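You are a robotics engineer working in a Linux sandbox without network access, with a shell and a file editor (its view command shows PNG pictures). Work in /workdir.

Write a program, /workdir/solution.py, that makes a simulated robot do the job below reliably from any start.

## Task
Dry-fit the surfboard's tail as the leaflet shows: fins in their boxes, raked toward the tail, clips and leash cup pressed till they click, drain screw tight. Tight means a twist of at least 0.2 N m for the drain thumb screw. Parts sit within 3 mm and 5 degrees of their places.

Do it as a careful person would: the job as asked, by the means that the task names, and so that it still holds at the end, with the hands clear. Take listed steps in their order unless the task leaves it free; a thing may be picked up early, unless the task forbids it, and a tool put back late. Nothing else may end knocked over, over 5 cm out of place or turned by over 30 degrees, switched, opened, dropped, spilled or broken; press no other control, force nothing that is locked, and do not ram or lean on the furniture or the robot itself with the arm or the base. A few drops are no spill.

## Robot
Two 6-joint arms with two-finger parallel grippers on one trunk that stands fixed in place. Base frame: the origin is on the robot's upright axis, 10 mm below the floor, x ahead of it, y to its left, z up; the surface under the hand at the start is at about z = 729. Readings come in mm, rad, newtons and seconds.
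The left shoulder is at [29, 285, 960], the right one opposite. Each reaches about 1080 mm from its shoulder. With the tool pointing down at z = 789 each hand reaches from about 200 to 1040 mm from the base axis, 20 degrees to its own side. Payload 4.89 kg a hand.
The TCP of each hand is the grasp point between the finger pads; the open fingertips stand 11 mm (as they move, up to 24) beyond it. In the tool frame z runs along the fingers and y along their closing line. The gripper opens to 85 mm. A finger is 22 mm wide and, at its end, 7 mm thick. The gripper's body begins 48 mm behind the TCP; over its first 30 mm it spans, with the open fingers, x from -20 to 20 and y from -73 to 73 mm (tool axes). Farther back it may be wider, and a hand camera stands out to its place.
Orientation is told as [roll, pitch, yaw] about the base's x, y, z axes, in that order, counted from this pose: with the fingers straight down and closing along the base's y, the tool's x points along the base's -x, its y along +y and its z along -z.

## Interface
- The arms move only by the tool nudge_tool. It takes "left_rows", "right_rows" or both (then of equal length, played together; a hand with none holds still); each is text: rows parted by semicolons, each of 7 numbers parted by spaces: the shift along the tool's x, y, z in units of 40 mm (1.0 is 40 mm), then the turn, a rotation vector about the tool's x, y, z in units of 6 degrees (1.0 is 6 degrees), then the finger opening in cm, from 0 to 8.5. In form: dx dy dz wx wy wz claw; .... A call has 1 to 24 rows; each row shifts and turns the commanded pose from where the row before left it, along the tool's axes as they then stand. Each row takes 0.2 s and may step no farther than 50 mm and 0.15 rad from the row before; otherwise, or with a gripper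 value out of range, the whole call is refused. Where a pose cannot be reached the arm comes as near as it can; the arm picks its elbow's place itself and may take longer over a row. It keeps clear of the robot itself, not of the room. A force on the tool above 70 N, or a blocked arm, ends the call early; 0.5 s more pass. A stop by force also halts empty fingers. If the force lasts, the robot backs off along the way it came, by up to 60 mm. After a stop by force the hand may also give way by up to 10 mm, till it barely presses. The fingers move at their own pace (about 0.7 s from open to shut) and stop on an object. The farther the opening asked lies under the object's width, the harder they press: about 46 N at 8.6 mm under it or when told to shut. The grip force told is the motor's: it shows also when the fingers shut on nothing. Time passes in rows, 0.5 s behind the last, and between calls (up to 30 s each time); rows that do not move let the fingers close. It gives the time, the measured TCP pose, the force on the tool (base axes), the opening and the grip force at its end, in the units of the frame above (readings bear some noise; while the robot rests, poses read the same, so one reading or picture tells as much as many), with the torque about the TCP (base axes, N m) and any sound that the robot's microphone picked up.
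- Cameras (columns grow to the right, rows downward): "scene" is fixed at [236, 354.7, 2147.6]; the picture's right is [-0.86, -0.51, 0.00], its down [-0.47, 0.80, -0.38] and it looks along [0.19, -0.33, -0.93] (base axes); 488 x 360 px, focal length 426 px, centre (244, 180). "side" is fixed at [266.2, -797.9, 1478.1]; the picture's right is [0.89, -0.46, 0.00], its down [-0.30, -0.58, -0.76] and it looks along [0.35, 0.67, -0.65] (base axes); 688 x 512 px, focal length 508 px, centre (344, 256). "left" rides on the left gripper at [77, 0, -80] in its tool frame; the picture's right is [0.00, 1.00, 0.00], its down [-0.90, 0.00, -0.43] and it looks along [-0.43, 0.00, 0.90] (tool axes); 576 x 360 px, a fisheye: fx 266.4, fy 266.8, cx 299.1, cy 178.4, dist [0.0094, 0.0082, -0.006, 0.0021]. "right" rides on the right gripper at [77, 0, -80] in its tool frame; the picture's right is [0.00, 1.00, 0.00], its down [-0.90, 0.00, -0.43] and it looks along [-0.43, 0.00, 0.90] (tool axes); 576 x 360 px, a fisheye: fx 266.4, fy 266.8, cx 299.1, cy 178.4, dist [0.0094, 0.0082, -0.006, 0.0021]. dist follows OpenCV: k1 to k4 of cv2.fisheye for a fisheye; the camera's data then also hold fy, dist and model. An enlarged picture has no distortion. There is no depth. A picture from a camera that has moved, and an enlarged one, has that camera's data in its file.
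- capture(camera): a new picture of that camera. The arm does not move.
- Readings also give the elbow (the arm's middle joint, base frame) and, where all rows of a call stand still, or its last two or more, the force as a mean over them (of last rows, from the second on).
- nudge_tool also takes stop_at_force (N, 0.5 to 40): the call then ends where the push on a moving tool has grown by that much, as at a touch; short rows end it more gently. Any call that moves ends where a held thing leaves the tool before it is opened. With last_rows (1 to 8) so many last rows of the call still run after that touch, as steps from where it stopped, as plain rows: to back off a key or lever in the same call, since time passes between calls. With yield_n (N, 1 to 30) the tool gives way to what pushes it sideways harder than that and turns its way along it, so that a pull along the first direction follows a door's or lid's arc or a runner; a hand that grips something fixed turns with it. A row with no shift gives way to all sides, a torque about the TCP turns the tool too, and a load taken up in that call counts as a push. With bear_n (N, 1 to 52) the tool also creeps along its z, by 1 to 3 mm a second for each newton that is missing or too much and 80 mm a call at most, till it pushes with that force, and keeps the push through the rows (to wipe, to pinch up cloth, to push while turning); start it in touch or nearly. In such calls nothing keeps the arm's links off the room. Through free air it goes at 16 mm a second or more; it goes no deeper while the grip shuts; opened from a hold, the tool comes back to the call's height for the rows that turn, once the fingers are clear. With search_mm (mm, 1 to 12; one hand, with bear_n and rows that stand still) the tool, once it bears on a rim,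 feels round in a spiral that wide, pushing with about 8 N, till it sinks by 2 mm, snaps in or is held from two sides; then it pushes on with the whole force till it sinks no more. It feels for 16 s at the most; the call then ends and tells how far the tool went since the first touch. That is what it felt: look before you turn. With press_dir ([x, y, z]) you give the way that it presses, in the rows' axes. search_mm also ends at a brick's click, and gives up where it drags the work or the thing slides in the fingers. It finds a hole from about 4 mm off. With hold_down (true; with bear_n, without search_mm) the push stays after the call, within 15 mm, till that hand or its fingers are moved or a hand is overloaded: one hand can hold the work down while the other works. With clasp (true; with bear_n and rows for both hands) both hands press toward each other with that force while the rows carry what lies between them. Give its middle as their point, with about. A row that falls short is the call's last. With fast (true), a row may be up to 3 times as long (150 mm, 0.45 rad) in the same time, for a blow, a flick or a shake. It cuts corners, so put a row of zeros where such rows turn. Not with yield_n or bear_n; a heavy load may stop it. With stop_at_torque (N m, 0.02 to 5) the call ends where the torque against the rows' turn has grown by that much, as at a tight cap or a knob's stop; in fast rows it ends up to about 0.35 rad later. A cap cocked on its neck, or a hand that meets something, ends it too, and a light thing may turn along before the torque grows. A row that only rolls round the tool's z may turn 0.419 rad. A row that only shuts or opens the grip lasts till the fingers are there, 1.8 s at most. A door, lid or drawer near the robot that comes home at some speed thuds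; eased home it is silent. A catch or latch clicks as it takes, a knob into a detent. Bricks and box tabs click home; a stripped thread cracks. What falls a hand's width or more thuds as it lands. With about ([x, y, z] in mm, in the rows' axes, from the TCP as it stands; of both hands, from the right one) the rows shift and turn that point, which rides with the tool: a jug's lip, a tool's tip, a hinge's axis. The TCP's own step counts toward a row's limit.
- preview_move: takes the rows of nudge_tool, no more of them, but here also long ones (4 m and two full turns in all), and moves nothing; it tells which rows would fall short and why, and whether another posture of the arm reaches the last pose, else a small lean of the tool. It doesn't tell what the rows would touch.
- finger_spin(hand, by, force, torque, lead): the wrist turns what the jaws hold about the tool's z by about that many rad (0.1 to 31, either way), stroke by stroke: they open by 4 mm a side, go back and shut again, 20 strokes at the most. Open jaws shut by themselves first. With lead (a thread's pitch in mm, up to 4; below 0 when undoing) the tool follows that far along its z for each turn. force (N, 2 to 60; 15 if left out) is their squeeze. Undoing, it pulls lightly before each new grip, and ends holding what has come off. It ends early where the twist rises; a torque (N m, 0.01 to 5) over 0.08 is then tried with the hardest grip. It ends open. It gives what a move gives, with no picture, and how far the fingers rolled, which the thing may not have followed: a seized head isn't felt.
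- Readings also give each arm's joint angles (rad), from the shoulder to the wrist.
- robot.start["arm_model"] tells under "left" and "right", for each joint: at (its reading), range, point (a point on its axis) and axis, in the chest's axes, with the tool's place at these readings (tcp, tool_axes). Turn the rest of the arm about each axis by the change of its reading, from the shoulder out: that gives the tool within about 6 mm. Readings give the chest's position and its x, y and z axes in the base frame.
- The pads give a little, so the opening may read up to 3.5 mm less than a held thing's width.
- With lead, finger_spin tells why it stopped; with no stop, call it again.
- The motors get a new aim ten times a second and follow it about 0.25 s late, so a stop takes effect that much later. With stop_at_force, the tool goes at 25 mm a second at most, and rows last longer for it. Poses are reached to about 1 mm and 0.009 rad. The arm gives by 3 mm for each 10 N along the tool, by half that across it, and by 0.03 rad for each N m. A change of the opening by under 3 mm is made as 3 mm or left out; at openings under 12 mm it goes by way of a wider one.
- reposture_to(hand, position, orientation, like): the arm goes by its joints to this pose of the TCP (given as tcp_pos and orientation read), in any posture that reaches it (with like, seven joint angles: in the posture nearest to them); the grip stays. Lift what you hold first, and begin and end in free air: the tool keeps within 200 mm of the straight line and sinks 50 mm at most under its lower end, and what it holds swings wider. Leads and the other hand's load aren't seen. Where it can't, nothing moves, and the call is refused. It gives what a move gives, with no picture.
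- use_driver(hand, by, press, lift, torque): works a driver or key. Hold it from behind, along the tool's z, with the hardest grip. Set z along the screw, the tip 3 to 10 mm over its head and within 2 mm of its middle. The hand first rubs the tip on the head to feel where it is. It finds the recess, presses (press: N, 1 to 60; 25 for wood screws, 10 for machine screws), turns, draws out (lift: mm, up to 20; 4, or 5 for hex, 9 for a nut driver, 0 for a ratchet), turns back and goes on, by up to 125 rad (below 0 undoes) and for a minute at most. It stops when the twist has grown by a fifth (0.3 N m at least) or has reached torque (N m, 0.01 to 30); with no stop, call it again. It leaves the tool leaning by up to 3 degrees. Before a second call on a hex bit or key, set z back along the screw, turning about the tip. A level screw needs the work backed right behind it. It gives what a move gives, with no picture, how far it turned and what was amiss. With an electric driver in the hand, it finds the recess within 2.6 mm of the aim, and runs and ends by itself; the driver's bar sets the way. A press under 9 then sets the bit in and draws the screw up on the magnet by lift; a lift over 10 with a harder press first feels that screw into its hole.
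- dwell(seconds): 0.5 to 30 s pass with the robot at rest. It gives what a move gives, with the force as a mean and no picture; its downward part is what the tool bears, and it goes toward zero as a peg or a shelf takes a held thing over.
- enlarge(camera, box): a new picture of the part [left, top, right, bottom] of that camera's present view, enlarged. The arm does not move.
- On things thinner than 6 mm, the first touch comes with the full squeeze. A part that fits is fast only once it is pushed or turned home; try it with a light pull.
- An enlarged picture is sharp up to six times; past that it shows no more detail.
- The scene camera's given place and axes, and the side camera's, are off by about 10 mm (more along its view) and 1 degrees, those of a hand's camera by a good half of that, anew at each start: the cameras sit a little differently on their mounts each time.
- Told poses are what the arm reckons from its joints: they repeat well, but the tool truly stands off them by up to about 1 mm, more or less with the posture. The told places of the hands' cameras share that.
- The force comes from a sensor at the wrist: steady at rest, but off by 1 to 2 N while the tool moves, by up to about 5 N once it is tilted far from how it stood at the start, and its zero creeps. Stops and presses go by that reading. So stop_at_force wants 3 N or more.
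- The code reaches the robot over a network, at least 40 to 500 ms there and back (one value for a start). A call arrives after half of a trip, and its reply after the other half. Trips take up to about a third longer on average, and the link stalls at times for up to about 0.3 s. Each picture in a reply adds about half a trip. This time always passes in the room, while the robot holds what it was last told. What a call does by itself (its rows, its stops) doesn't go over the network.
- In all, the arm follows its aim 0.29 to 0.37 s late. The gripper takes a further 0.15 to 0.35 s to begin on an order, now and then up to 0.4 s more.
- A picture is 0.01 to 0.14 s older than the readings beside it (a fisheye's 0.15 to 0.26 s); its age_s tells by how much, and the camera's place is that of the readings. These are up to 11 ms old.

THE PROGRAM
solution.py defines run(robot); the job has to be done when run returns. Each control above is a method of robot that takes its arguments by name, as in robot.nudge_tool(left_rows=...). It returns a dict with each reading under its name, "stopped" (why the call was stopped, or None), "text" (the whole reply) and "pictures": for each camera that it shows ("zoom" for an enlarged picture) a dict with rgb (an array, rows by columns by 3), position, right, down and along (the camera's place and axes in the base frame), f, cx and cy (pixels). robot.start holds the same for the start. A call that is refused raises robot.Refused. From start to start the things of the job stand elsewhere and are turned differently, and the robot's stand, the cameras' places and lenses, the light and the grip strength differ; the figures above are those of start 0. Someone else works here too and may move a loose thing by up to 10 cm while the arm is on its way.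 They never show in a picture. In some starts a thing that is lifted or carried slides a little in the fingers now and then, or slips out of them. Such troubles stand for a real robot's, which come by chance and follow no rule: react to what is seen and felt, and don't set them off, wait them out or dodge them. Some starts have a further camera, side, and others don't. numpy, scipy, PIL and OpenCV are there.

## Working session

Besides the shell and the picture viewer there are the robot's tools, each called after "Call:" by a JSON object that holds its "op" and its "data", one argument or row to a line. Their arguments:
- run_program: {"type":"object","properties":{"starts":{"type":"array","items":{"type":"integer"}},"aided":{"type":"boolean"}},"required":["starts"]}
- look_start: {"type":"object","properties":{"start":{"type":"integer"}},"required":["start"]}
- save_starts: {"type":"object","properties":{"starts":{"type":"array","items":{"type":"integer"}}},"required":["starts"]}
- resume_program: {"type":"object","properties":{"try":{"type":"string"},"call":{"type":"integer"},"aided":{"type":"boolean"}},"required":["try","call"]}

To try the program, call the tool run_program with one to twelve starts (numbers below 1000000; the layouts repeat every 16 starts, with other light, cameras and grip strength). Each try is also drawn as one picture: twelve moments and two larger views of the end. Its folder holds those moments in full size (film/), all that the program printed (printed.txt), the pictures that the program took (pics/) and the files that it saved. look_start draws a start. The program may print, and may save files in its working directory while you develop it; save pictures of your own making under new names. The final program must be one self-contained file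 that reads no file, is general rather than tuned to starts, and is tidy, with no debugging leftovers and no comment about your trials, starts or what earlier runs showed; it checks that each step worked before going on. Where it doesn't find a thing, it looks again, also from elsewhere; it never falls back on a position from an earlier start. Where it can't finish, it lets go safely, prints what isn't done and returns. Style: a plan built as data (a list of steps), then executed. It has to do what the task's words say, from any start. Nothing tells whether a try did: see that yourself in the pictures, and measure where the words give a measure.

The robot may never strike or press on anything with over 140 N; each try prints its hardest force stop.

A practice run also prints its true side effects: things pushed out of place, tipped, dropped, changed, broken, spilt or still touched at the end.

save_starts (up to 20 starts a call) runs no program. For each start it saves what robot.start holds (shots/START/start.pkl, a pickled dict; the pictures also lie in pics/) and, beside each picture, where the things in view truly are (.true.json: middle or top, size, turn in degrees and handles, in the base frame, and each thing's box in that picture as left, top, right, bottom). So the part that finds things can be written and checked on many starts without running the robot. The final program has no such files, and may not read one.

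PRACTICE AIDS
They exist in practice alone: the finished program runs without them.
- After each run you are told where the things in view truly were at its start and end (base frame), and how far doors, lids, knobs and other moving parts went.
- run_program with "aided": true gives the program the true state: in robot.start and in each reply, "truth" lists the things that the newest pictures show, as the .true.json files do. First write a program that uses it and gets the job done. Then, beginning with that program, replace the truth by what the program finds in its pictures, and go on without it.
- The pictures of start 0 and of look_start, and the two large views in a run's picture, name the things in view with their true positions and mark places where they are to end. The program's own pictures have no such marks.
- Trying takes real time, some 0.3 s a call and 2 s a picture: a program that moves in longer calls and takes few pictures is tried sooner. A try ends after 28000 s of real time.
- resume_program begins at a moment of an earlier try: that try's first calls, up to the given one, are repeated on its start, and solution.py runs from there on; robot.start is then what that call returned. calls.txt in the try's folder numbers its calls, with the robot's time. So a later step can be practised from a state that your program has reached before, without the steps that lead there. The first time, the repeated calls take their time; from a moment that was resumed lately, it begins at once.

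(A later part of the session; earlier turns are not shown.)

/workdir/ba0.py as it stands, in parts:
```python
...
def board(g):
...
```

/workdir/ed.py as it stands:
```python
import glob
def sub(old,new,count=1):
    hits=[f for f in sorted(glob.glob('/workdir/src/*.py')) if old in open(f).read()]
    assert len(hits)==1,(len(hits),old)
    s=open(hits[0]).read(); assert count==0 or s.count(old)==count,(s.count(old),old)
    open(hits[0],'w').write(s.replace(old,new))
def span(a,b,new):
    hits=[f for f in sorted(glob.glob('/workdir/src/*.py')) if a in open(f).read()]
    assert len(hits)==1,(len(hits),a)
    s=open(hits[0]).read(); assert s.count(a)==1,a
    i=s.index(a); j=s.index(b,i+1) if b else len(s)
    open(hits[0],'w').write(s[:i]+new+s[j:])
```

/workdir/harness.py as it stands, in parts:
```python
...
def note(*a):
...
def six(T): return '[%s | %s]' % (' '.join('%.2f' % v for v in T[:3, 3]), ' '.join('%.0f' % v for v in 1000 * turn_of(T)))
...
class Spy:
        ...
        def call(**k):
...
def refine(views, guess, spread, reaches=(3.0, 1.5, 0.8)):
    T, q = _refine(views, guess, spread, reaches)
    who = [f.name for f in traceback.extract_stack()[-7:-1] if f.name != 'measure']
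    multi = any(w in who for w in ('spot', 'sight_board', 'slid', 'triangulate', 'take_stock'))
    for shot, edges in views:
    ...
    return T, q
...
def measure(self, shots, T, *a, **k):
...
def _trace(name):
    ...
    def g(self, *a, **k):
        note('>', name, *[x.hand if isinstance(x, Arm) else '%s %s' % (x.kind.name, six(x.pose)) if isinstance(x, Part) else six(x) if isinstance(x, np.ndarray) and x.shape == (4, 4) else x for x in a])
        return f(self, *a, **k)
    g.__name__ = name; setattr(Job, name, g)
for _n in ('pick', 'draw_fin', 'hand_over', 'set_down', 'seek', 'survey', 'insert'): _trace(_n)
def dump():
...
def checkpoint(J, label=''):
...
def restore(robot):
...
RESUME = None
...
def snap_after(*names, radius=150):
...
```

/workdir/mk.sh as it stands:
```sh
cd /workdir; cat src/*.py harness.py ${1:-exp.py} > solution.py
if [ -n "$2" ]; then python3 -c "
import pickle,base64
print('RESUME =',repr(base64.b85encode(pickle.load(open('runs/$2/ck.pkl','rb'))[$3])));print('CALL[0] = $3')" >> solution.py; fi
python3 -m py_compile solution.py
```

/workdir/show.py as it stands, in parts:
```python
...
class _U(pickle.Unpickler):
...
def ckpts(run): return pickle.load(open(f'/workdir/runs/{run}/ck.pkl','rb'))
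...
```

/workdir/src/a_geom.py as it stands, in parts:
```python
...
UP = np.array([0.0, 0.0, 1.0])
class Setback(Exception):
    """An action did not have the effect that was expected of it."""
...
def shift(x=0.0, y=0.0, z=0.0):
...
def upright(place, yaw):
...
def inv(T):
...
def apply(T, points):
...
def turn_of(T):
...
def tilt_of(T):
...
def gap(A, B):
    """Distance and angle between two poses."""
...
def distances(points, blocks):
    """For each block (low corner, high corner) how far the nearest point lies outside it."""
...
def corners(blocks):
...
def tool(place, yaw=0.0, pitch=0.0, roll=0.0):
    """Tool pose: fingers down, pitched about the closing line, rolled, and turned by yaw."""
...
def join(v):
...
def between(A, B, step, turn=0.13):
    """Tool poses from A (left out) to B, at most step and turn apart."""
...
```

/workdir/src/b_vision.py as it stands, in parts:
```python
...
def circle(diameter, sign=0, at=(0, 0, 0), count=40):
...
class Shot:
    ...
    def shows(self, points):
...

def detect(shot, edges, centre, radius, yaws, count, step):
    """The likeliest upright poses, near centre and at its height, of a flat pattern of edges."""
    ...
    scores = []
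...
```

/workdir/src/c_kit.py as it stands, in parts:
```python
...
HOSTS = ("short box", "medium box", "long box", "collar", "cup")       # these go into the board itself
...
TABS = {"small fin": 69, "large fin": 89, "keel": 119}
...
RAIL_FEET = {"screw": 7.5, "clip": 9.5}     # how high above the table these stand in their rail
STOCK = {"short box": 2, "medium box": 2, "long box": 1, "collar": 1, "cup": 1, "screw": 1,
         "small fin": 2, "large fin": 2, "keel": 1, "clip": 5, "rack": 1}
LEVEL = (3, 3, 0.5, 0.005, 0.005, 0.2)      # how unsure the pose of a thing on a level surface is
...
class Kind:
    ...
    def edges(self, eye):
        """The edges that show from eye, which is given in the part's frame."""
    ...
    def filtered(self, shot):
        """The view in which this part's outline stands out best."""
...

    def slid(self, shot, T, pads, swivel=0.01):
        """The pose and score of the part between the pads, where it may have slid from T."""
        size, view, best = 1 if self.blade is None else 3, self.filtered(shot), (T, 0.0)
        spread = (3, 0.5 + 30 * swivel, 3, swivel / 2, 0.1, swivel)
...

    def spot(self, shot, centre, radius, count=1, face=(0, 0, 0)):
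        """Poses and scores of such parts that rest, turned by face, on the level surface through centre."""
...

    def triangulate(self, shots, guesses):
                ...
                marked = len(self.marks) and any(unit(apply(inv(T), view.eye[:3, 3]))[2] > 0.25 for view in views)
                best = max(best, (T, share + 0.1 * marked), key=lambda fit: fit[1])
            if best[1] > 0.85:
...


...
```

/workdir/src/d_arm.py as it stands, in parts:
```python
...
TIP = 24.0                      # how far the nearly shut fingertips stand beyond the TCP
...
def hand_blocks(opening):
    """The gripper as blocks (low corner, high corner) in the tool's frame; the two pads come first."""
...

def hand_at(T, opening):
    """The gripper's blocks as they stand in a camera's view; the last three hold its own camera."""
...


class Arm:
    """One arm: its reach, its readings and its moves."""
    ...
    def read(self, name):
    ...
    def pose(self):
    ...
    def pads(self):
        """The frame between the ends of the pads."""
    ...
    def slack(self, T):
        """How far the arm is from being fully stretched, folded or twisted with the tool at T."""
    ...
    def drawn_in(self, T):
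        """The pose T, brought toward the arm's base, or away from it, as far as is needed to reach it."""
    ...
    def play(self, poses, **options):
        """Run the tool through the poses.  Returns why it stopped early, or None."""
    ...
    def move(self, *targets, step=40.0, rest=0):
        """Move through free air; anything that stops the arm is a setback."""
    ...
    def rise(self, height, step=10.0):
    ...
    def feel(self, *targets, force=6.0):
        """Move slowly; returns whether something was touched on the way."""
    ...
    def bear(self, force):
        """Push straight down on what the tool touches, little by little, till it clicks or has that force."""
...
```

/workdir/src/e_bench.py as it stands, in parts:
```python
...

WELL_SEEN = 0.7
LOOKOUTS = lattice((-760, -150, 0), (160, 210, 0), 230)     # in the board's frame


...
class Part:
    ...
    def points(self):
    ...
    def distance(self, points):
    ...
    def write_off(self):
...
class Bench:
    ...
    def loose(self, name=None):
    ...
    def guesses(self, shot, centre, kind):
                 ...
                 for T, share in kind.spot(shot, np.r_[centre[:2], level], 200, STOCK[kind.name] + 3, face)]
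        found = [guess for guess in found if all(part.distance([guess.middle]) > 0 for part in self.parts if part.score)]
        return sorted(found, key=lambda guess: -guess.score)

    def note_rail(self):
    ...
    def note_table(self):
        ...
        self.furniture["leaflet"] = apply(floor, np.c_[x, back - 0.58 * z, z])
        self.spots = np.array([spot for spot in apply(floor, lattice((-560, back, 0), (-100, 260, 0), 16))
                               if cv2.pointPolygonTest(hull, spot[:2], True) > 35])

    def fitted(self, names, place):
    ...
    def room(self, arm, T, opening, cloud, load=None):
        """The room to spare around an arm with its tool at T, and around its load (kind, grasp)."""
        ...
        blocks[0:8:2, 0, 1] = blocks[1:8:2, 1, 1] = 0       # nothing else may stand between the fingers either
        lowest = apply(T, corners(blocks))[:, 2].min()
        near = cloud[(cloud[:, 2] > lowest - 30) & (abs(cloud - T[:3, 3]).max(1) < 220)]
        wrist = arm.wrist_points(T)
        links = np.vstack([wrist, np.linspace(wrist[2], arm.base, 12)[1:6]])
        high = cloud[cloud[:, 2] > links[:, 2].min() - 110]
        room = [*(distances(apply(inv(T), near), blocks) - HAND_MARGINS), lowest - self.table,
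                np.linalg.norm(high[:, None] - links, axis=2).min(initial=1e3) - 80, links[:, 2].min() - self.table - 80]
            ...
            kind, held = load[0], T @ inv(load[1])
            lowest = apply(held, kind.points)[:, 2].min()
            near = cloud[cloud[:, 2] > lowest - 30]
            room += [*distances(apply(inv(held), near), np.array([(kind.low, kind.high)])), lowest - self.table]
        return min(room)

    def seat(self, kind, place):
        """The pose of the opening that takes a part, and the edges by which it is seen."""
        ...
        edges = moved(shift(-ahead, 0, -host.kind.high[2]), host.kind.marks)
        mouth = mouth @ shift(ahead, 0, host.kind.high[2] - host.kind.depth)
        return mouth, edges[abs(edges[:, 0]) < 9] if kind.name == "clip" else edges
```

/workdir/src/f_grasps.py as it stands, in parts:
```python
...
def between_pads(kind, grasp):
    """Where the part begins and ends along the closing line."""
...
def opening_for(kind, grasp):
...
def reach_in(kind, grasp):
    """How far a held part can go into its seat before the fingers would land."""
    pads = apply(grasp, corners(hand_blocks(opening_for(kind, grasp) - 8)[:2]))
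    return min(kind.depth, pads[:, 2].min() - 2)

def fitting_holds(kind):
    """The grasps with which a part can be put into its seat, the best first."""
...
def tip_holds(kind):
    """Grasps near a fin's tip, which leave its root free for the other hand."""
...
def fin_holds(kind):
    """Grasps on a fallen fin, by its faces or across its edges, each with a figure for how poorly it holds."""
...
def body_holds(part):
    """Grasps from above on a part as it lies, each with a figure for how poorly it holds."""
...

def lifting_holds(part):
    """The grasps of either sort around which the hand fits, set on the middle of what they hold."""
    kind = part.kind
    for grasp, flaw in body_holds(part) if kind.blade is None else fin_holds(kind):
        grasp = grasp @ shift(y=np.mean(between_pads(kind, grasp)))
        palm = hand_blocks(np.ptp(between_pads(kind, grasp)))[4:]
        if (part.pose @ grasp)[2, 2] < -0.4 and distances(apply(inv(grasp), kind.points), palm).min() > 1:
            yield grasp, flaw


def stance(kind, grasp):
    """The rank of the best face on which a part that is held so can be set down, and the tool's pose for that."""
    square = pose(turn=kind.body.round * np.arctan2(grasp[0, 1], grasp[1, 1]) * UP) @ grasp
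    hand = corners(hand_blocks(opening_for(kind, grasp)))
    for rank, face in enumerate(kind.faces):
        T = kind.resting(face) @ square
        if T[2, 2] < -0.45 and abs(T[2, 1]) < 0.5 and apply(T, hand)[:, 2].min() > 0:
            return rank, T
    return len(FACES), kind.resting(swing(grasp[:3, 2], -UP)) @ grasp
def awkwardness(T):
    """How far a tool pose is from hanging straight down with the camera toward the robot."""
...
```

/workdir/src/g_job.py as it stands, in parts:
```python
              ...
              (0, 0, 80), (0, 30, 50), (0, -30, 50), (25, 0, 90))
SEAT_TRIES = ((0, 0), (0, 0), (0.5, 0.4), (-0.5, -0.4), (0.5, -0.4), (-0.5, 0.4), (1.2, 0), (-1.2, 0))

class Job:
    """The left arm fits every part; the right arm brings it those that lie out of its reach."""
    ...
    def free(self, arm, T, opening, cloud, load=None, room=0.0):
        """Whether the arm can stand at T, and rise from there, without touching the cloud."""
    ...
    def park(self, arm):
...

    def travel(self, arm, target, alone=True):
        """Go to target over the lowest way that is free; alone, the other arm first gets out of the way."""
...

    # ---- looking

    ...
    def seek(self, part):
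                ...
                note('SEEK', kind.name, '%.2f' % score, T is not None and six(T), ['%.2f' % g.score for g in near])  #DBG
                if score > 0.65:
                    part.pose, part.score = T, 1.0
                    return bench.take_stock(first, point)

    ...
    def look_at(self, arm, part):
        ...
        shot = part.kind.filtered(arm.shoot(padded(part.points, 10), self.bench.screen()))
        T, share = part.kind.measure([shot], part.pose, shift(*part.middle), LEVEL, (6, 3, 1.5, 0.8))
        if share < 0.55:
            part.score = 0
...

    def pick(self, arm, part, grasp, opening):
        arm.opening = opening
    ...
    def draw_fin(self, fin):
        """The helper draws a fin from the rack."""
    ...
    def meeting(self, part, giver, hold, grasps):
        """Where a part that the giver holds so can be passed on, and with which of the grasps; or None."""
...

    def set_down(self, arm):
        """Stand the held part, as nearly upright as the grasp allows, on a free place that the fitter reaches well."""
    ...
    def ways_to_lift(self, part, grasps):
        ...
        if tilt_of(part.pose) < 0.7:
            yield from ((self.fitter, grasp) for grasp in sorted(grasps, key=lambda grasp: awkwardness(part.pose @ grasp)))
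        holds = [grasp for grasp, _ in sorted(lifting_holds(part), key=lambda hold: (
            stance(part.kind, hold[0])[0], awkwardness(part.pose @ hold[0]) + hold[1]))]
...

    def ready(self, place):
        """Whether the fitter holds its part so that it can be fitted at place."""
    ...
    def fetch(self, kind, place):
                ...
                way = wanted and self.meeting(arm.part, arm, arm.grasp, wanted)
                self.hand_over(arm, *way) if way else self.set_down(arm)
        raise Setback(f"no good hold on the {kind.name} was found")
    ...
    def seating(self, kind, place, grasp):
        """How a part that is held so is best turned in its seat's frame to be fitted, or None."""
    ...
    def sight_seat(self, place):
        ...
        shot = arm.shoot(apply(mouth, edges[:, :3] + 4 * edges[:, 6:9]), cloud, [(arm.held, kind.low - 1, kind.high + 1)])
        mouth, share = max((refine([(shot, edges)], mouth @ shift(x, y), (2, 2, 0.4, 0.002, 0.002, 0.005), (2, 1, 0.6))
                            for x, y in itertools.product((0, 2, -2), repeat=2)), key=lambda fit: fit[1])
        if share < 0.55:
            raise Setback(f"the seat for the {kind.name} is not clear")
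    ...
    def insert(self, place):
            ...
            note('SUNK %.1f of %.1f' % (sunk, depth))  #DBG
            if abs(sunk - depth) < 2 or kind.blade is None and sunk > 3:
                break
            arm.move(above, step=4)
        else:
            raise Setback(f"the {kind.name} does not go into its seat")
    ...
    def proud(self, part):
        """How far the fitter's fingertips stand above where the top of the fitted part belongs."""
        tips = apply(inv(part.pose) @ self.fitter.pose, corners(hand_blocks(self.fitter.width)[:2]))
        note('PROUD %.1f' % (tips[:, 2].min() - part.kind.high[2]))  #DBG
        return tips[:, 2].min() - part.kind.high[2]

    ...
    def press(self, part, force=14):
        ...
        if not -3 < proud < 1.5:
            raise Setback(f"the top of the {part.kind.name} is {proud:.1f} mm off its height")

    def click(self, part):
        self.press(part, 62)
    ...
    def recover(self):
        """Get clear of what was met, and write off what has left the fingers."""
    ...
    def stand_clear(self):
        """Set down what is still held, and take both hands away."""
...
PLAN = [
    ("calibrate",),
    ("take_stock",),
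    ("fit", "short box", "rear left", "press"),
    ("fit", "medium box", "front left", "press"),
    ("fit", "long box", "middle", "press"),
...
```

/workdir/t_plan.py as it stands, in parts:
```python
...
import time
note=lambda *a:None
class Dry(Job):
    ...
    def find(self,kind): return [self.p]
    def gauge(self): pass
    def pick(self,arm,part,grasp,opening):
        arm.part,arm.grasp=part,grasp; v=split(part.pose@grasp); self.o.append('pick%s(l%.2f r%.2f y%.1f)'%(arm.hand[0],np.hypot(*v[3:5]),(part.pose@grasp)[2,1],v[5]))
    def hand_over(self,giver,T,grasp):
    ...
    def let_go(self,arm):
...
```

View /workdir/v/m.png

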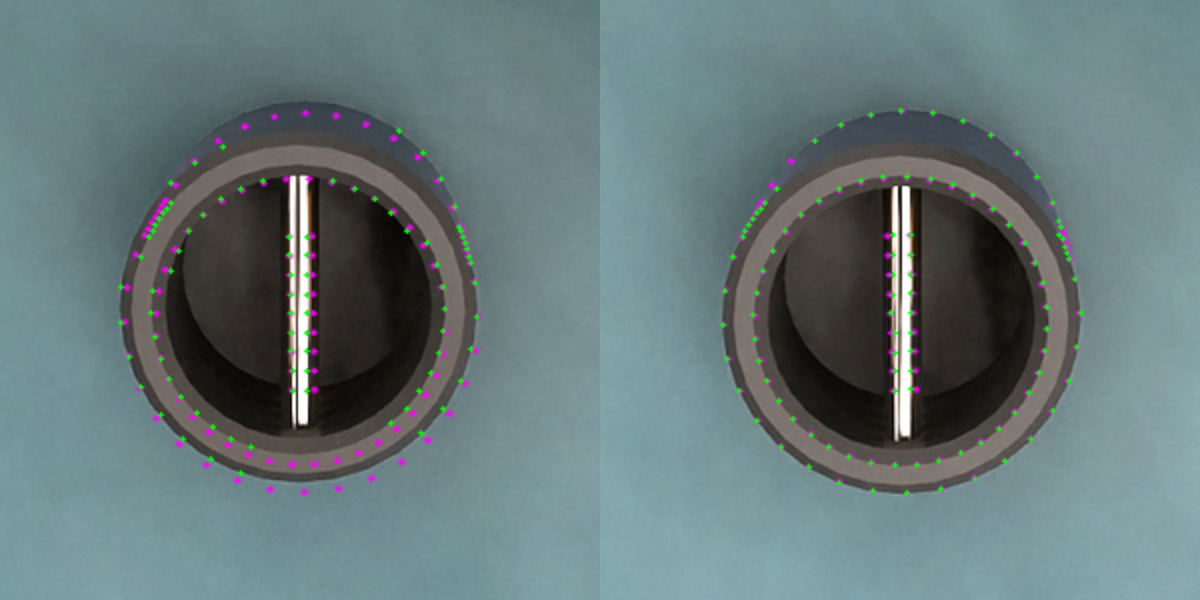

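```bash
cd /workdir && cat > /tmp/e.py <<'EOF'
exec(open('/workdir/ed.py').read())
# multi-start look
sub('''        T, share = part.kind.measure([shot], part.pose, shift(*part.middle), LEVEL, (6, 3, 1.5, 0.8))
        if share < 0.55:''','''        T, share = best_fit(part.kind.measure([shot], nudge @ part.pose, nudge @ shift(*part.middle), LEVEL, reaches)
                            for reaches in ((6, 3, 1.5, 0.8), (1.5, 1, 0.8)) for nudge in NUDGES)
        note('LOOK %.2f' % share, six(inv(part.pose) @ T))  #DBG
        if share < 0.55:''')
sub('''        mouth, share = max((refine([(shot, edges)], mouth @ shift(x, y), (2, 2, 0.4, 0.002, 0.002, 0.005), (2, 1, 0.6))
                            for x, y in itertools.product((0, 2, -2), repeat=2)), key=lambda fit: fit[1])
''','''        mouth, share = best_fit(refine([(shot, edges)], mouth @ nudge, (2, 2, 0.3, 0.002, 0.002, 0.005), (2, 1, 0.6))
                                for nudge in NUDGES)
        note('SEAT %.2f' % share, six(inv(bench.seat(kind, place)[0]) @ mouth), 'lean %.2f' % tilt_of(turn))  #DBG
''')
sub('''def detect(shot, edges,''','''NUDGES = [shift(x, y) for x, y in itertools.product((0, 2, -2), repeat=2)]     # other starts for a fit that may stick


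def best_fit(fits):
    """The best of the (pose, score) pairs; a nearly perfect one ends the search."""
    best = None, -np.inf
    for fit in fits:
        best = max(best, fit, key=lambda fit: fit[1])
        if best[1] > 0.92:
            break
    return best


def detect(shot, edges,''')
span('''        size, view, best = 1 if self.blade is None else 3''','''    def spot(self''','''        size, view = 1 if self.blade is None else 3, self.filtered(shot)
        spread = (3, 0.8, 3, 0.005, 0.1, 0.01)

        def fit(x, z, pitch):
            start = pads @ pose((size * x, 0, size * z), (0, pitch, 0)) @ inv(pads) @ T
            rough, _ = self.measure([view], start, pads, spread, (4 * size, 2 * size, size))
            seen, share = self.measure([view], rough, pads, spread, (size, 0.8, 0.5))
            return seen, share - 0.2 * gap(T, seen)[1]

        return best_fit(itertools.starmap(fit, itertools.product((0, 5, -5), (0, 5, -5), (0, 0.17, -0.17, 0.36, -0.36))))

''')
sub('def slid(self, shot, T, pads, swivel=0.01):','def slid(self, shot, T, pads):')
# visibility weighting
sub('''                best = max(best, (T, share + 0.1 * marked), key=lambda fit: fit[1])''','''                shown = sorted(view.shows(apply(T, self.points[::7])).mean() for view in views)[-2]
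                best = max(best, (T, (share + 0.1 * marked) * min(1, 2 * shown)), key=lambda fit: fit[1])''')
sub('''        found = [guess for guess in found if all(part.distance([guess.middle]) > 0 for part in self.parts if part.score)]
        return sorted(found, key=lambda guess: -guess.score)
''','''        return sorted(filter(self.is_new, found), key=lambda guess: -guess.score)

    def is_new(self, sighting):
        return all(part.distance([sighting.middle]) > 0 for part in self.parts if part.score)
''')
sub('''                if score > 0.65:
                    part.pose, part.score = T, 1.0
''','''                if score > 0.65 and bench.is_new(Part(kind, T)):
                    part.pose, part.score, part.fallen = T, 1.0, True
''')
# felt heights
sub('''            raise Setback(f"the top of the {part.kind.name} is {proud:.1f} mm off its height")
''','''            raise Setback(f"the top of the {part.kind.name} is {proud:.1f} mm off its height")
        part.pose = shift(z=proud) @ part.pose
''')
sub('''        mouth = mouth @ shift(ahead, 0, host.kind.high[2] - host.kind.depth)
''','''        mouth = mouth @ shift(ahead, 0, host.pose[2, 3] + host.kind.high[2] - mouth[2, 3])
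''')
# insertion
sub('''SEAT_TRIES = ((0, 0), (0, 0), (0.5, 0.4), (-0.5, -0.4), (0.5, -0.4), (-0.5, 0.4), (1.2, 0), (-1.2, 0))''',
'''SEAT_TRIES = ((0, 0), (0, 0), (-0.7, 0), (0, 0.6), (0, -0.6), (0.7, 0), (-1.3, 0), (1.3, 0))''')
sub('''            if abs(sunk - depth) < 2 or kind.blade is None and sunk > 3:
                break
            arm.move(above, step=4)
''','''            # A fin that is held leaning wedges in its slot part way, and drops home when it is let go.
            if sunk > (4 if kind.blade is None else min(depth, 1 / (tilt_of(turn) + 1e-3)) - 2):
                break
            arm.move(above, step=4)
            if not self.ready(place):
                raise Setback(f"the {kind.name} has swung in the fingers")
''')
sub('''            yield from ((self.fitter, grasp) for grasp in sorted(grasps, key=lambda grasp: awkwardness(part.pose @ grasp)))
''','''            overhead = 12 * (part.kind.name in RAIL_FEET)      # a hidden shank is best judged from over its head
            yield from ((self.fitter, grasp) for grasp in sorted(
                grasps, key=lambda grasp: awkwardness(part.pose @ grasp) + overhead * abs(grasp[2, 0] - 0.34)))
''')
EOF
python3 /tmp/e.py; sed -i "s/('spot', 'sight_board', 'slid', 'triangulate', 'take_stock'))/('spot', 'sight_board', 'slid', 'triangulate', 'take_stock', 'best_fit', 'look_in_hand'))/; s/extract_stack()\[-7:-1\]/extract_stack()[-9:-1]/" harness.py; grep -n "best_fit" harness.py | cut -c1-80
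```

```text
35:    multi = any(w in who for w in ('spot', 'sight_board', 'slid', 'triangulat
```

```bash
cd /workdir && cat > /tmp/e.py <<'EOF'
exec(open('/workdir/ed.py').read())
span('''    def travel(self, arm, target, alone=True):''','''    # ---- looking''','''    def leg(self, arm, ends, cloud):
        """The lowest way from over one pose to over another that leaves room, and how much room it lacks."""
        load, opening = arm.part and (arm.part.kind, arm.grasp), max(arm.width, arm.opening)
        heights, least = [T[2, 3] for T in ends], np.inf
        for height in np.arange(min(heights), max(heights) + 260, 20):
            over = [arm.drawn_in(shift(z=max(0, height - T[2, 3])) @ T) for T in ends]
            poses = [arm.drawn_in(T) for T in over[:1] + between(*over, 38)]
            lack = max(0, 15 - min(self.bench.room(arm, T, opening, cloud, load) for T in poses))
            if lack < least:
                way, least = [poses[0], *poses, poses[-1]], lack
            if not lack:
                break
        return way, least

    def travel(self, arm, target, alone=True):
        """Go to target; alone, the other arm first gets out of the way.

        A part is carried low and away from the table's edges.
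        """
        other, bench = self.other(arm), self.bench
        if alone:
            self.park(other)
        if bench is None:
            return arm.move(target, rest=1)
        cloud, routes = np.vstack([bench.cloud(arm.part), other.cloud(other.pose, other.width)]), []
        for lane in [[], *(bench.lanes(arm.aim, target) if arm.part else ())]:
            stops = [arm.aim, *lane, target]
            ways, lacks = zip(*(self.leg(arm, ends, cloud) for ends in zip(stops, stops[1:])))
            way = sum(ways, [])
            routes.append((max(lacks), bench.exposure(way), way))
        note('ROUTES', ' '.join('%.0f/%.0f/%.0f' % (r[0], r[1] / 1000, max(T[2, 3] for T in r[2]) - TIP - bench.board[2, 3]) for r in routes)) if len(routes) > 1 else 0  #DBG
        arm.move(*min(routes, key=lambda route: route[:2])[2], target, rest=1)

''')
sub('''    def seat(self, kind, place):''','''    def lanes(self, start, target):
        """Pairs of tool poses that lead from behind the tail, beside the keel, to a target over the board."""
        (behind, _, _), (x, y, _) = apply(inv(self.board), [start[:3, 3], target[:3, 3]])
        height = max(min(start[2, 3], target[2, 3]), self.table + 85) - self.board[2, 3]
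        if behind < -200 < x:
            for turn in (0, np.pi / 2, -np.pi / 2):
                stops = apply(self.board, [(-230, np.copysign(65, y), height), (x, np.copysign(65, y), height)])
                yield [upright(stop, turn) @ shift(*-target[:3, 3]) @ target for stop in stops]

    def exposure(self, way):
        """A measure of how long, how high and how near to the table's edges a way runs."""
        places = np.array([T[:3, 3] for T in way])
        risks = (places[:, 2] - TIP - self.table) * (1 + (apply(inv(self.board), places)[:, 1] / 150) ** 2)
        return np.linalg.norm(np.diff(places, axis=0), axis=1) @ risks[1:]

    def way_out(self, part):
        """The level shift that brings a part farthest from the things around it, and not toward the table's edges."""
        points, cloud = part.points[::3], self.cloud(part)
        around = cloud[(cloud[:, 2] > points[:, 2].min() + 2.5) & (abs(cloud - part.middle).max(1) < 300)]
        outline, overhang = cKDTree(points[:, :2]), 0.4 * np.clip(around[:, 2] - points[:, 2].max(), 0, 150)
        tightest = outline.query(around[:, :2])[0].min(initial=3) - 1
        best, way = -np.inf, None
        for direction in circle(2, count=24)[:, :3]:
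            for length in range(10, 90, 10):
                gaps = outline.query((around - length * direction)[:, :2])[0]
                if gaps.min(initial=3) < tightest:
                    break
                aside = abs(apply(inv(self.board), part.middle + length * direction)[1])
                merit = (gaps - overhang).min(initial=25) - max(0, aside - 150) - length / 20
                if merit > best:
                    best, way = merit, length * direction
        return way

    def seat(self, kind, place):''')
span('''    def set_down(self, arm):''','''    def ready(self''','''    def first_free(self, part, ways, cloud):
        """The first of the ways (arm, grasp) to take a part for which there is room, with its opening; or None."""
        return next(((arm, grasp, opening) for arm, grasp in ways if arm.slack(part.pose @ grasp) > 0
                     for opening in opening_for(part.kind, grasp) - np.array([0, 4])
                     if self.free(arm, part.pose @ grasp, opening, cloud)), None)

    def set_down(self, arm, grasps=()):
        """Stand the held part on a free place, as nearly upright as the hold allows.

        It is turned so that it can be taken with one of the grasps, or else with a hold that rights it further.
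        """
        part, kind, cloud = arm.part, arm.part.kind, self.bench.cloud(arm.part)
        rank, over = stance(kind, arm.grasp)
        holds = sorted(lifting_holds(Part(kind, over @ inv(arm.grasp))), key=lambda hold: hold[1])
        better = [(taker, hold) for hold, _ in holds if stance(kind, hold)[0] < rank for taker in self.arms]
        onward = better[:12] if rank else [(self.fitter, grasp) for grasp in grasps]
        target = None
        for T in self.bench.resting_places(kind, arm.grasp, over):
            if self.free(arm, shift(z=2) @ T, arm.width + 8, cloud):
                leads_on = all(self.first_free(Part(kind, shift(x, -x) @ T @ inv(arm.grasp)), onward, cloud) for x in (5, -5))
                if leads_on or target is None:
                    target = T
                if leads_on:
                    break
        if target is None:
            raise Setback(f"there is no room to set the {kind.name} down")
        note('DOWN', rank, leads_on, six(target))  #DBG
        self.travel(arm, shift(z=25) @ target)
        arm.feel(shift(z=-5) @ target, force=4)
        self.let_go(arm)
        if part.fallen or arm.doubts:
            part.write_off()
        arm.move(arm.drawn_in(arm.aim @ shift(z=-35)), step=10)

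    def drag(self, part):
        """Draw a part that is hemmed in into the open, with the shut fingertips pressed on its top."""
        points, cloud, way = part.points, self.bench.cloud(part), self.bench.way_out(part)
        centre = points.mean(0)[:2]
        top = np.r_[centre, points[np.linalg.norm(points[:, :2] - centre, axis=1) < 9, 2].max()]
        touches = sorted((tool(top, yaw, pitch) @ shift(11 * np.sign(pitch), 0, -TIP)
                          for yaw in np.arange(-6, 6) * np.pi / 6 for pitch in (0, 0.4, -0.4, 0.8, -0.8)), key=awkwardness)
        for T, arm in itertools.product(touches, self.arms) if way is not None else ():
            if all(self.free(arm, shift(*share * way + 2 * UP) @ T, 0, cloud) for share in (0, 0.5, 1)):
                break
        else:
            raise Setback(f"the {part.kind.name} cannot be taken where it lies")
        arm.opening, arm.clicked = 0, False
        self.travel(arm, arm.drawn_in(shift(z=20) @ T))
        part.write_off()
        if arm.feel(shift(z=-6) @ T, force=4):
            arm.bear(7)
            arm.play(between(arm.aim, shift(*way) @ arm.aim, 4))
        arm.rise(30)

    def ways_to_lift(self, part, grasps):
        """Arms with their grasps: first the fitter with the grasps that are wanted, then what helps most."""
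        if tilt_of(part.pose) < 0.7:
            overhead = 12 * (part.kind.name in RAIL_FEET)      # a hidden shank is best judged from over its head
            yield from ((self.fitter, grasp) for grasp in sorted(
                grasps, key=lambda grasp: awkwardness(part.pose @ grasp) + overhead * abs(grasp[2, 0] - 0.34)))
        holds = [grasp for grasp, _ in sorted(lifting_holds(part), key=lambda hold: (
            stance(part.kind, hold[0])[0], awkwardness(part.pose @ hold[0]) + hold[1]))]
        if part.kind.blade is not None:
            yield from ((self.helper, hold) for hold in holds
                        if self.helper.slack(part.pose @ hold) > 0 and self.meeting(part, self.helper, hold, grasps))
        yield from ((arm, hold) for hold in holds for arm in self.arms)

    def take_up(self, kind, grasps):
        parts = sorted(self.find(kind), key=lambda part: np.linalg.norm(part.middle - self.fitter.base))
        if parts[-1] in self.bench.racked.values():
            return self.draw_fin(parts[-1])
        for count, part in itertools.product((len(grasps), None), parts):
            way = self.first_free(part, itertools.islice(self.ways_to_lift(part, grasps), count), self.bench.cloud(part))
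            if way:
                return self.pick(part, *way)
        self.drag(parts[0])

''')
sub('def pick(self, arm, part, grasp, opening):','def pick(self, part, arm, grasp, opening):')
sub('self.hand_over(arm, *way) if way else self.set_down(arm)','self.hand_over(arm, *way) if way else self.set_down(arm, grasps)')
sub('''    def lanes(self''','''    def resting_places(self, kind, grasp, over):
        """Tool poses, like over but shifted and turned, that set a held part on the table; the most open first."""
        things, places = cKDTree(self.cloud(*(part for part in self.parts if part.kind is kind and part.held))[:, :2]), []
        for yaw in np.arange(16) * np.pi / 8:
            T = pose(turn=yaw * UP) @ over
            outline = apply(T @ inv(grasp), kind.points[::len(kind.points) // 40])
            clear = things.query((self.spots[:, None] + outline)[..., :2], distance_upper_bound=60)[0].min(1)
            costs = 600 / np.clip(clear - 6, 1, 54) + np.linalg.norm(self.spots[:, :2] - MIDWAY, axis=1) / 50
            places += [(cost + awkwardness(T), shift(*spot) @ T)
                       for cost, spot in zip(costs[clear > 10], self.spots[clear > 10])]
        return [T for _, T in sorted(places, key=lambda place: place[0])]

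    def lanes(self''')
sub('''        things, places = cKDTree(self.cloud(*(part for part in self.parts if part.kind is kind and part.held))[:, :2]), []''',
'''        kind, things, places = part.kind, cKDTree(self.cloud(part)[:, :2]), []''')
sub('def resting_places(self, kind, grasp, over)','def resting_places(self, part, grasp, over)')
sub('self.bench.resting_places(kind, arm.grasp, over)','self.bench.resting_places(part, arm.grasp, over)')
sub('''WELL_SEEN = 0.7
''','''WELL_SEEN = 0.7
MIDWAY = (700, -150)            # where both hands reach well
''')
sub('(-100, 260, 0), 16))','(-100, 260, 0), 22))')
s=open('t_plan.py').read().replace('def pick(self,arm,part,grasp,opening)','def pick(self,part,arm,grasp,opening)').replace("note=lambda *a:None","note=lambda *a:None; six=lambda T:''")
open('t_plan.py','w').write(s)
s=open('harness.py').read().replace("'survey', 'insert')","'survey', 'insert', 'drag')").replace("else x for x in a])","else '' if isinstance(x, list) else x for x in a])"); open('harness.py','w').write(s)
EOF
python3 /tmp/e.py && (timeout 550 python3 t_plan.py 033_start2 | cut -c1-220)
```

```text
440
short box 0 0s pickl(l0.00 r0.00 y0.9)
short box 1 2s pickl(l0.78 r0.00 y1.7) down(0 678 28) pickl(l0.00 r0.00 y-0.8)
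short box 2 2s pickl(l0.78 r0.00 y-2.9) down(0 678 28) pickl(l0.00 r0.00 y-0.8)
short box 3 3s pickl(l0.78 r0.00 y-3.0) down(1 680 6) pickl(l0.78 r-0.00 y1.2) down(0 678 28) pickl(l0.00 r0.00 y-0.8)
short box 4 3s pickl(l0.78 r0.00 y2.0) down(1 680 6) pickl(l0.78 r0.00 y-2.0) down(0 678 28) pickl(l0.00 r0.00 y-0.8)
short box 5 3s pickl(l0.78 r-0.00 y-0.5) down(1 680 6) pickl(l0.78 r0.00 y1.6) down(0 678 28) pickl(l0.00 r0.00 y-0.8)
medium box 0 0s pickl(l0.00 r0.00 y0.7)
medium box 1 2s pickl(l0.78 r0.00 y-1.7) down(0 725 -12) pickl(l0.00 r0.00 y-0.4)
medium box 2 3s pickl(l0.00 r0.00 y-1.3) down(2 749 -32) pickl(l0.78 r-0.00 y0.8) down(0 700 30) pickl(l0.00 r0.00 y-0.4)
medium box 3 4s pickl(l0.78 r0.00 y-0.4) down(1 725 -12) pickl(l0.78 r0.00 y-0.4) down(0 722 32) pickl(l0.00 r0.00 y0.4)
medium box 4 5s pickr(l0.78 r0.00 y2.0) down(1 749 -32) pickl(l0.78 r0.00 y-2.4) down(0 725 -12) pickl(l0.00 r0.00 y-0.4)
medium box 5 4s pickl(l0.78 r0.00 y-3.1) down(1 725 -12) pickr(l0.78 r0.00 y-0.8) down(0 725 -12) pickl(l0.00 r0.00 y-0.4)
long box 0 0s pickl(l0.00 r0.00 y-0.9)
long box 1 4s pickl(l0.00 r0.00 y-1.4) down(1 798 -94) pickl(l0.82 r-0.30 y0.7) down(0 745 12) pickl(l0.00 r-0.00 y-0.0)
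long box 2 2s pickl(l0.78 r0.00 y1.5) down(0 747 -10) pickl(l0.00 r0.00 y-0.4)
long box 3 5s pickl(l0.78 r0.00 y-2.0) down(1 798 -94) pickl(l0.82 r-0.30 y0.7) down(0 745 12) pickl(l0.00 r-0.00 y-0.0)
long box 4 7s pickr(l0.78 r0.00 y2.3) down(1 798 -94) pickl(l0.78 r0.00 y-2.4) down(0 747 -10) pickl(l0.00 r0.00 y-0.4)
long box 5 7s pickl(l0.79 r-0.15 y0.2) down(1 798 -94) pickr(l0.78 r0.00 y-1.2) down(0 747 -10) pickl(l0.00 r0.00 y-0.4)
collar 0 1s pickl(l0.00 r0.00 y-0.5)
collar 1 2s pickr(l0.78 r-0.00 y-0.5) down(0 798 -94) pickl(l0.00 r-0.00 y-0.8)
collar 2 2s pickr(l0.78 r-0.00 y0.2) down(0 798 -94) pickl(l0.00 r-0.00 y-0.8)
collar 3 58s pickr(l0.78 r0.00 y-1.2) down(1 798 -94) pickl(l0.01 r0.00 y0.8) down(1 749 -32) pickr(l0.78 r-0.05 y-0.8) down(0 798 -94) pickl(l0.00 r0.00 y-0.5)
cup 0 0s pickl(l0.00 r0.00 y-2.1)
cup 1 2s pickl(l0.78 r0.00 y-2.2) down(0 798 -94) pickl(l0.00 r0.00 y-1.6)
cup 2 2s pickl(l0.92 r-0.52 y0.5) down(0 798 -94) pickl(l0.00 r-0.00 y-1.0)
cup 3 66s pickr(l0.78 r0.00 y-1.1) down(1 798 -94) pickr(l0.78 r-0.00 y-0.8) down(0 798 -94) pickl(l0.00 r0.00 y-1.2)
screw 0 1s pickl(l0.35 r0.00 y-2.4)
screw 1 5s pickl(l0.00 r0.00 y-0.1) down(1 749 -32) pickr(l0.78 r0.00 y-0.8) down(0 798 -94) pickl(l0.35 r0.00 y-2.4)
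screw 2 2s pickl(l0.78 r0.00 y1.2) down(0 798 -94) pickl(l0.35 r0.00 y-2.4)
screw 3 5s pickr(l0.78 r-0.00 y-1.4) down(1 798 -94) pickr(l0.78 r0.09 y-0.7) down(0 798 -94) pickl(l0.35 r0.00 y-2.4)
keel 0 0s pickr(l0.00 r0.00 y-1.3) pass(l0.98 y-2.6/l0.59 y0.3)
keel 1 0s pickr(l0.00 r0.00 y-1.3) pass(l0.98 y-2.7/l0.59 y-2.5)
large fin 0 0s pickr(l0.00 r-0.00 y-1.6) pass(l0.98 y0.1/l0.59 y-0.0)
large fin 1 0s pickr(l0.00 r0.00 y-0.2) pass(l0.98 y2.1/l0.59 y-2.8)
small fin 0 0s pickr(l0.00 r0.00 y-1.4) pass(l0.98 y-1.8/l0.59 y-0.0)
small fin 1 0s pickr(l0.00 r0.00 y-1.7) pass(l0.98 y-2.7/l0.59 y-2.5)
clip 0 0s pickl(l0.00 r0.00 y-0.1)
clip 1 2s pickl(l0.00 r0.00 y-0.7) down(1 776 -96) pickr(l0.78 r0.00 y-2.0) down(0 776 -96) pickl(l0.17 r0.00 y-1.6)
clip 2 1s pickr(l0.78 r-0.00 y-0.4) down(0 776 -96) pickl(l0.17 r-0.00 y-1.6)
clip 3 2s pickr(l0.78 r0.00 y2.3) down(2 776 -96) pickr(l0.78 r0.00 y-2.0) down(0 776 -96) pickl(l0.17 r0.00 y-1.6)
clip 4 1s pickr(l0.78 r-0.00 y-1.1) down(0 798 -94) pickl(l0.35 r0.00 y-2.4)
clip 5 2s pickr(l0.78 r0.00 y-1.1) down(1 776 -96) pickr(l0.82 r-0.30 y1.1) down(0 798 -94) pickl(l0.00 r-0.00 y-0.4)
```

```bash
cd /workdir && cat > /tmp/e.py <<'EOF'
exec(open('/workdir/ed.py').read())
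sub('''        holds = sorted(lifting_holds(Part(kind, over @ inv(arm.grasp))), key=lambda hold: hold[1])
        better = [(taker, hold) for hold, _ in holds if stance(kind, hold)[0] < rank for taker in self.arms]
        onward = better[:12] if rank else [(self.fitter, grasp) for grasp in grasps]
''','''        better = itertools.product(self.arms, righting_holds(Part(kind, over @ inv(arm.grasp)), rank)[:6])
        onward = list(better) if rank else [(self.fitter, grasp) for grasp in grasps]
''')
span('''def lifting_holds(part):''','''def stance(''','''def lifting_holds(part):
    """The grasps of either sort around which the hand fits; first those that right the part most, and are handiest."""
    kind, holds = part.kind, []
    for grasp, flaw in body_holds(part) if kind.blade is None else fin_holds(kind):
        grasp = grasp @ shift(y=np.mean(between_pads(kind, grasp)))
        palm = hand_blocks(np.ptp(between_pads(kind, grasp)))[4:]
        if (part.pose @ grasp)[2, 2] < -0.4 and distances(apply(inv(grasp), kind.points), palm).min() > 1:
            holds.append((stance(kind, grasp)[0], awkwardness(part.pose @ grasp) + flaw, grasp))
    return [grasp for *_, grasp in sorted(holds, key=lambda hold: hold[:2])]


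def righting_holds(part, rank):
    """Those of them that lead to a face of better rank, for a part that rests on the plane z = 0."""
    return [grasp for grasp in lifting_holds(part) if stance(part.kind, grasp)[0] < rank
            and lowest(part.pose @ grasp, opening_for(part.kind, grasp)) > 0]


''')
sub('''    hand = corners(hand_blocks(opening_for(kind, grasp)))
''','')
sub('apply(T, hand)[:, 2].min() > 0:','lowest(T, opening_for(kind, grasp)) > 0:')
sub('''def hand_at(T, opening):''','''def lowest(T, opening):
    """The height of the gripper's lowest corner."""
    return (hand_blocks(opening) * T[2, :3]).min(1).sum(1).min() + T[2, 3]


def hand_at(T, opening):''')
sub('''        lowest = apply(T, corners(blocks))[:, 2].min()
        near = cloud[(cloud[:, 2] > lowest - 30) & (abs(cloud - T[:3, 3]).max(1) < 220)]
''','''        bottom = lowest(T, opening)
        near = cloud[cloud[:, 2] > bottom - 30]
        near = near[abs(near - T[:3, 3]).max(1) < 220]
''')
sub('HAND_MARGINS), lowest - self.table,','HAND_MARGINS), bottom - self.table,')
sub('''            lowest = apply(held, kind.points)[:, 2].min()
            near = cloud[cloud[:, 2] > lowest - 30]
''','''            bottom = apply(held, kind.points)[:, 2].min()
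            near = cloud[cloud[:, 2] > bottom - 30]
''')
sub('kind.high)])), lowest - self.table]','kind.high)])), bottom - self.table]')
sub('''    pads = apply(grasp, corners(hand_blocks(opening_for(kind, grasp) - 8)[:2]))
    return min(kind.depth, pads[:, 2].min() - 2)''','''    return min(kind.depth, lowest(grasp, opening_for(kind, grasp) - 8) - 2)''')
sub('''        tips = apply(inv(part.pose) @ self.fitter.pose, corners(hand_blocks(self.fitter.width)[:2]))
        note('PROUD %.1f' % (tips[:, 2].min() - part.kind.high[2]))  #DBG
        return tips[:, 2].min() - part.kind.high[2]''','''        note('PROUD %.1f' % (lowest(inv(part.pose) @ self.fitter.pose, self.fitter.width) - part.kind.high[2]))  #DBG
        return lowest(inv(part.pose) @ self.fitter.pose, self.fitter.width) - part.kind.high[2]''')
sub('''        holds = [grasp for grasp, _ in sorted(lifting_holds(part), key=lambda hold: (
            stance(part.kind, hold[0])[0], awkwardness(part.pose @ hold[0]) + hold[1]))]
''','''        holds = lifting_holds(part)
''')
sub('key=lambda place: place[0])]','key=lambda place: place[0])[:1500]]')
EOF
python3 /tmp/e.py && cat > t_x.py <<'EOF'
import sys,time; sys.argv=['x']
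exec(open('/workdir/show.py').read())
def note(*a): print(*a,end=' ')
six=lambda T:''
Arm.move=lambda self,*a,**k: setattr(self,'aim',a[-1])
run='033_start7'; C=ckpts(run); last=-1
for c in sorted(C):
    J,i=_U(io.BytesIO(zlib.decompress(C[c]))).load()
    if i==last: continue
    last=i; _,name,place,_=PLAN[i]; b=J.bench; k=b.kit[name]; arm=J.fitter; J.park(J.helper)
    grasps=[g for g in fitting_holds(k) if J.seating(k,place,g) is not None]
    p=sorted(b.loose(name),key=lambda p:np.linalg.norm(p.middle-arm.base))[0]
    if k.blade is None:
        w=J.first_free(p,J.ways_to_lift(p,grasps),b.cloud(p)); g=w[1]; arm.aim=shift(z=15)@p.pose@g
    else: T,g=J.meeting(p,J.helper,tip_holds(k)[0],grasps); arm.aim=T@g
    arm.part,arm.grasp,arm.opening=p,g,0; arm.reply=dict(arm.reply,left_width=np.ptp(between_pads(k,g))); J.helper.reply=dict(J.helper.reply,right_tcp_pos=J.helper.aim[:3,3])
    print(name,place,end=' '); t0=time.time()
    J.travel(arm,arm.drawn_in(b.seat(k,place)[0]@shift(0,0,60)@J.seating(k,place,g)@g)); print('%.1fs'%(time.time()-t0))
EOF
python3 t_x.py
```

```text
short box rear left ROUTES 0/66/76 0/63/76 0/62/76 0/62/76 1.7s
medium box front left ROUTES 0/114/76 0/105/76 0/114/76 0/113/76 2.4s
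long box middle ROUTES 0/48/76 0/66/76 0/70/76 0/70/76 2.2s
medium box front right ROUTES 0/141/77 0/115/77 0/115/77 0/119/77 3.1s
short box rear right ROUTES 0/62/70 0/60/70 0/58/70 0/58/70 2.5s
collar drain 0.2s
cup leash ROUTES 0/39/76 0/50/76 0/51/76 0/52/76 2.1s
screw drain ROUTES 0/107/84 0/122/84 0/116/84 0/116/84 2.3s
keel middle ROUTES 0/53/106 0/72/106 0/76/106 0/90/106 1.6s
large fin front right ROUTES 0/159/118 0/170/118 0/172/118 0/266/218 2.4s
large fin front left ROUTES 0/166/138 0/174/118 0/285/218 0/165/118 2.4s
small fin rear right ROUTES 0/91/135 0/117/135 0/106/115 0/180/215 2.7s
small fin rear left ROUTES 0/84/115 0/119/135 0/180/215 0/107/155 2.9s
clip front left ROUTES 0/364/157 0/231/135 0/207/115 0/166/82 4.2s
clip front right ROUTES 0/333/217 0/258/155 0/175/82 0/217/115 4.4s
clip rear left ROUTES 0/247/137 0/181/135 0/158/115 0/127/82 4.0s
clip rear right ROUTES 0/238/177 0/185/135 0/131/82 0/156/115 4.7s
clip middle ROUTES 0/256/158 0/201/135 0/159/82 0/192/115 3.3s
```

```bash
cd /workdir && cat > /tmp/e.py <<'EOF'
exec(open('/workdir/ed.py').read())
sub('kind.high)])), bottom - self.table]','kind.high)])), bottom - self.table - 22]')
EOF
python3 /tmp/e.py; cat > drop.py <<'EOF'

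# staged drops: the fingers are opened somewhere along a carry
LEFT = [np.inf]; RNG = [None]
_play = Arm.play
def play(self, poses, **options):
    if self.part and not options and len(poses) > 2:
        d = np.cumsum([gap(A, B)[0] for A, B in zip([self.aim] + poses, poses)])
        if d[-1] > LEFT[0]:
            k = int(np.argmax(d > LEFT[0])); LEFT[0] = np.inf
            if k > 20: _play(self, poses[:k - 10]); poses = poses[k - 10:]; k = 10
            rows, aim, w = [], self.aim, min(85, self.width + 14)
            for i, T in enumerate(poses[:k + 3]):
                step, aim = inv(aim) @ T, T
                rows.append(" ".join(f"{v:.6f}" for v in np.r_[step[:3, 3] / 40, np.degrees(turn_of(step)) / 6, w / 10 * (i >= k)]))
            self.call("nudge_tool", **{f"{self.hand}_rows": "; ".join(rows)}); self.aim = self.pose
            note('DROP', self.part.kind.name, six(self.held))
            return "staged drop: the held thing left the tool"
        LEFT[0] -= d[-1]
    return _play(self, poses, **options)
Arm.play = play
STOP = 99; CHANCE = 1.0; SEED = 0
def run(robot):
    rng = np.random.default_rng(SEED + int(abs(sum(robot.start['left_tcp_pos'])) * 10)); out = []
    try:
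        if RESUME: J, first = restore(Spy(robot))
        else: J, first = Job(Spy(robot)), 0
        for i, step in list(enumerate(PLAN))[first:STOP]:
            if i > 1 and step[1] not in HOSTS and not J.bench.fitted(HOSTS, step[2]): continue
            if i > 1 and rng.random() < CHANCE: LEFT[0] = rng.uniform(10, 800 if step[1] in TABS or step[1] == 'clip' else 520)
            c0 = CALL[0]
            for k in range(6):
                if i > 1: checkpoint(J, i)
                note('STEP', i, step)
                try: getattr(J, step[0])(*step[1:]); out.append('%d:%d' % (k, CALL[0] - c0)); break
                except (Setback, robot.Refused) as e:
                    note('SETBACK', e); J.recover(); why = str(e)
                    if why.startswith('no ') or k == 5:
                        print('FAILED', c0, CALL[0], i, why[:50]); LEFT[0] = np.inf
                        J.stand_clear(); J.bench.parts = [p for p in J.bench.parts if p.place or not p.fallen]
                        STOCK[step[1]] = sum(p.kind.name == step[1] for p in J.bench.parts)
                        break
        print(' '.join(out[2:])); LEFT[0] = np.inf
        J.stand_clear()
    except Exception: traceback.print_exc(-3)
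    dump()
EOF
cat exp.py > /tmp/t.py; cat >> /tmp/t.py <<'EOF'
STOP = 3
snap_after('drag')
EOF
sh mk.sh /tmp/t.py 033_start14 52
```

```text
(no output)
```

Call:
{"op": "resume_program", "data": {
  "try": "033_start14",
  "call": 52
}}

```text
start 14: the program ran to its end; ended at 257 s after 48 calls; force stops 0; side effects: none; picture: runs/034_start14/film.png
truly, at the start (base frame, mm): long fin box middle [697.0, 139.0, 731.0], turned -76.0 degrees; keel fin middle [894.0, -117.0, 813.0], turned 95.0 degrees; short fin box middle [596.0, 74.0, 731.0], turned -77.0 degrees; small side fin middle [689.0, -135.0, 784.0], turned 95.0 degrees; short fin box middle [824.0, 124.0, 731.0], turned -81.0 degrees; small side fin middle [740.0, -131.0, 784.0], turned 95.0 degrees; medium fin box middle [764.0, 151.0, 731.0], turned -81.0 degrees; large side fin middle [792.0, -128.0, 794.0], turned 95.0 degrees; medium fin box middle [643.0, 95.0, 731.0], turned -73.0 degrees; large side fin middle [843.0, -123.0, 794.0], turned 95.0 degrees; drain collar middle [462.0, 172.0, 731.0], turned -93.0 degrees; lock clip middle [518.0, -195.0, 740.0], turned -92.0 degrees; lock clip middle [520.0, -146.0, 740.0], turned -92.0 degrees; lock clip middle [522.0, -96.0, 740.0], turned -92.0 degrees; lock clip middle [524.0, -47.0, 740.0], turned -92.0 degrees; lock clip middle [526.0, 2.0, 740.0], turned -92.0 degrees
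truly, at the end (base frame, mm): long fin box middle [697.0, 139.0, 731.0], turned -76.0 degrees; keel fin middle [894.0, -117.0, 813.0], turned 95.0 degrees; short fin box middle [499.0, 376.0, 790.0], turned -77.0 degrees; small side fin middle [689.0, -135.0, 784.0], turned 95.0 degrees; short fin box middle [824.0, 124.0, 731.0], turned -81.0 degrees; small side fin middle [740.0, -131.0, 784.0], turned 95.0 degrees; medium fin box middle [764.0, 151.0, 731.0], turned -81.0 degrees; large side fin middle [792.0, -128.0, 794.0], turned 95.0 degrees; medium fin box middle [645.0, 95.0, 731.0], turned -72.0 degrees; large side fin middle [843.0, -123.0, 794.0], turned 95.0 degrees; drain collar middle [462.0, 172.0, 731.0], turned -93.0 degrees; lock clip middle [518.0, -195.0, 740.0], turned -92.0 degrees; lock clip middle [520.0, -146.0, 740.0], turned -92.0 degrees; lock clip middle [522.0, -96.0, 740.0], turned -92.0 degrees; lock clip middle [524.0, -47.0, 740.0], turned -92.0 degrees; lock clip middle [526.0, 2.0, 740.0], turned -92.0 degrees
DONE
```

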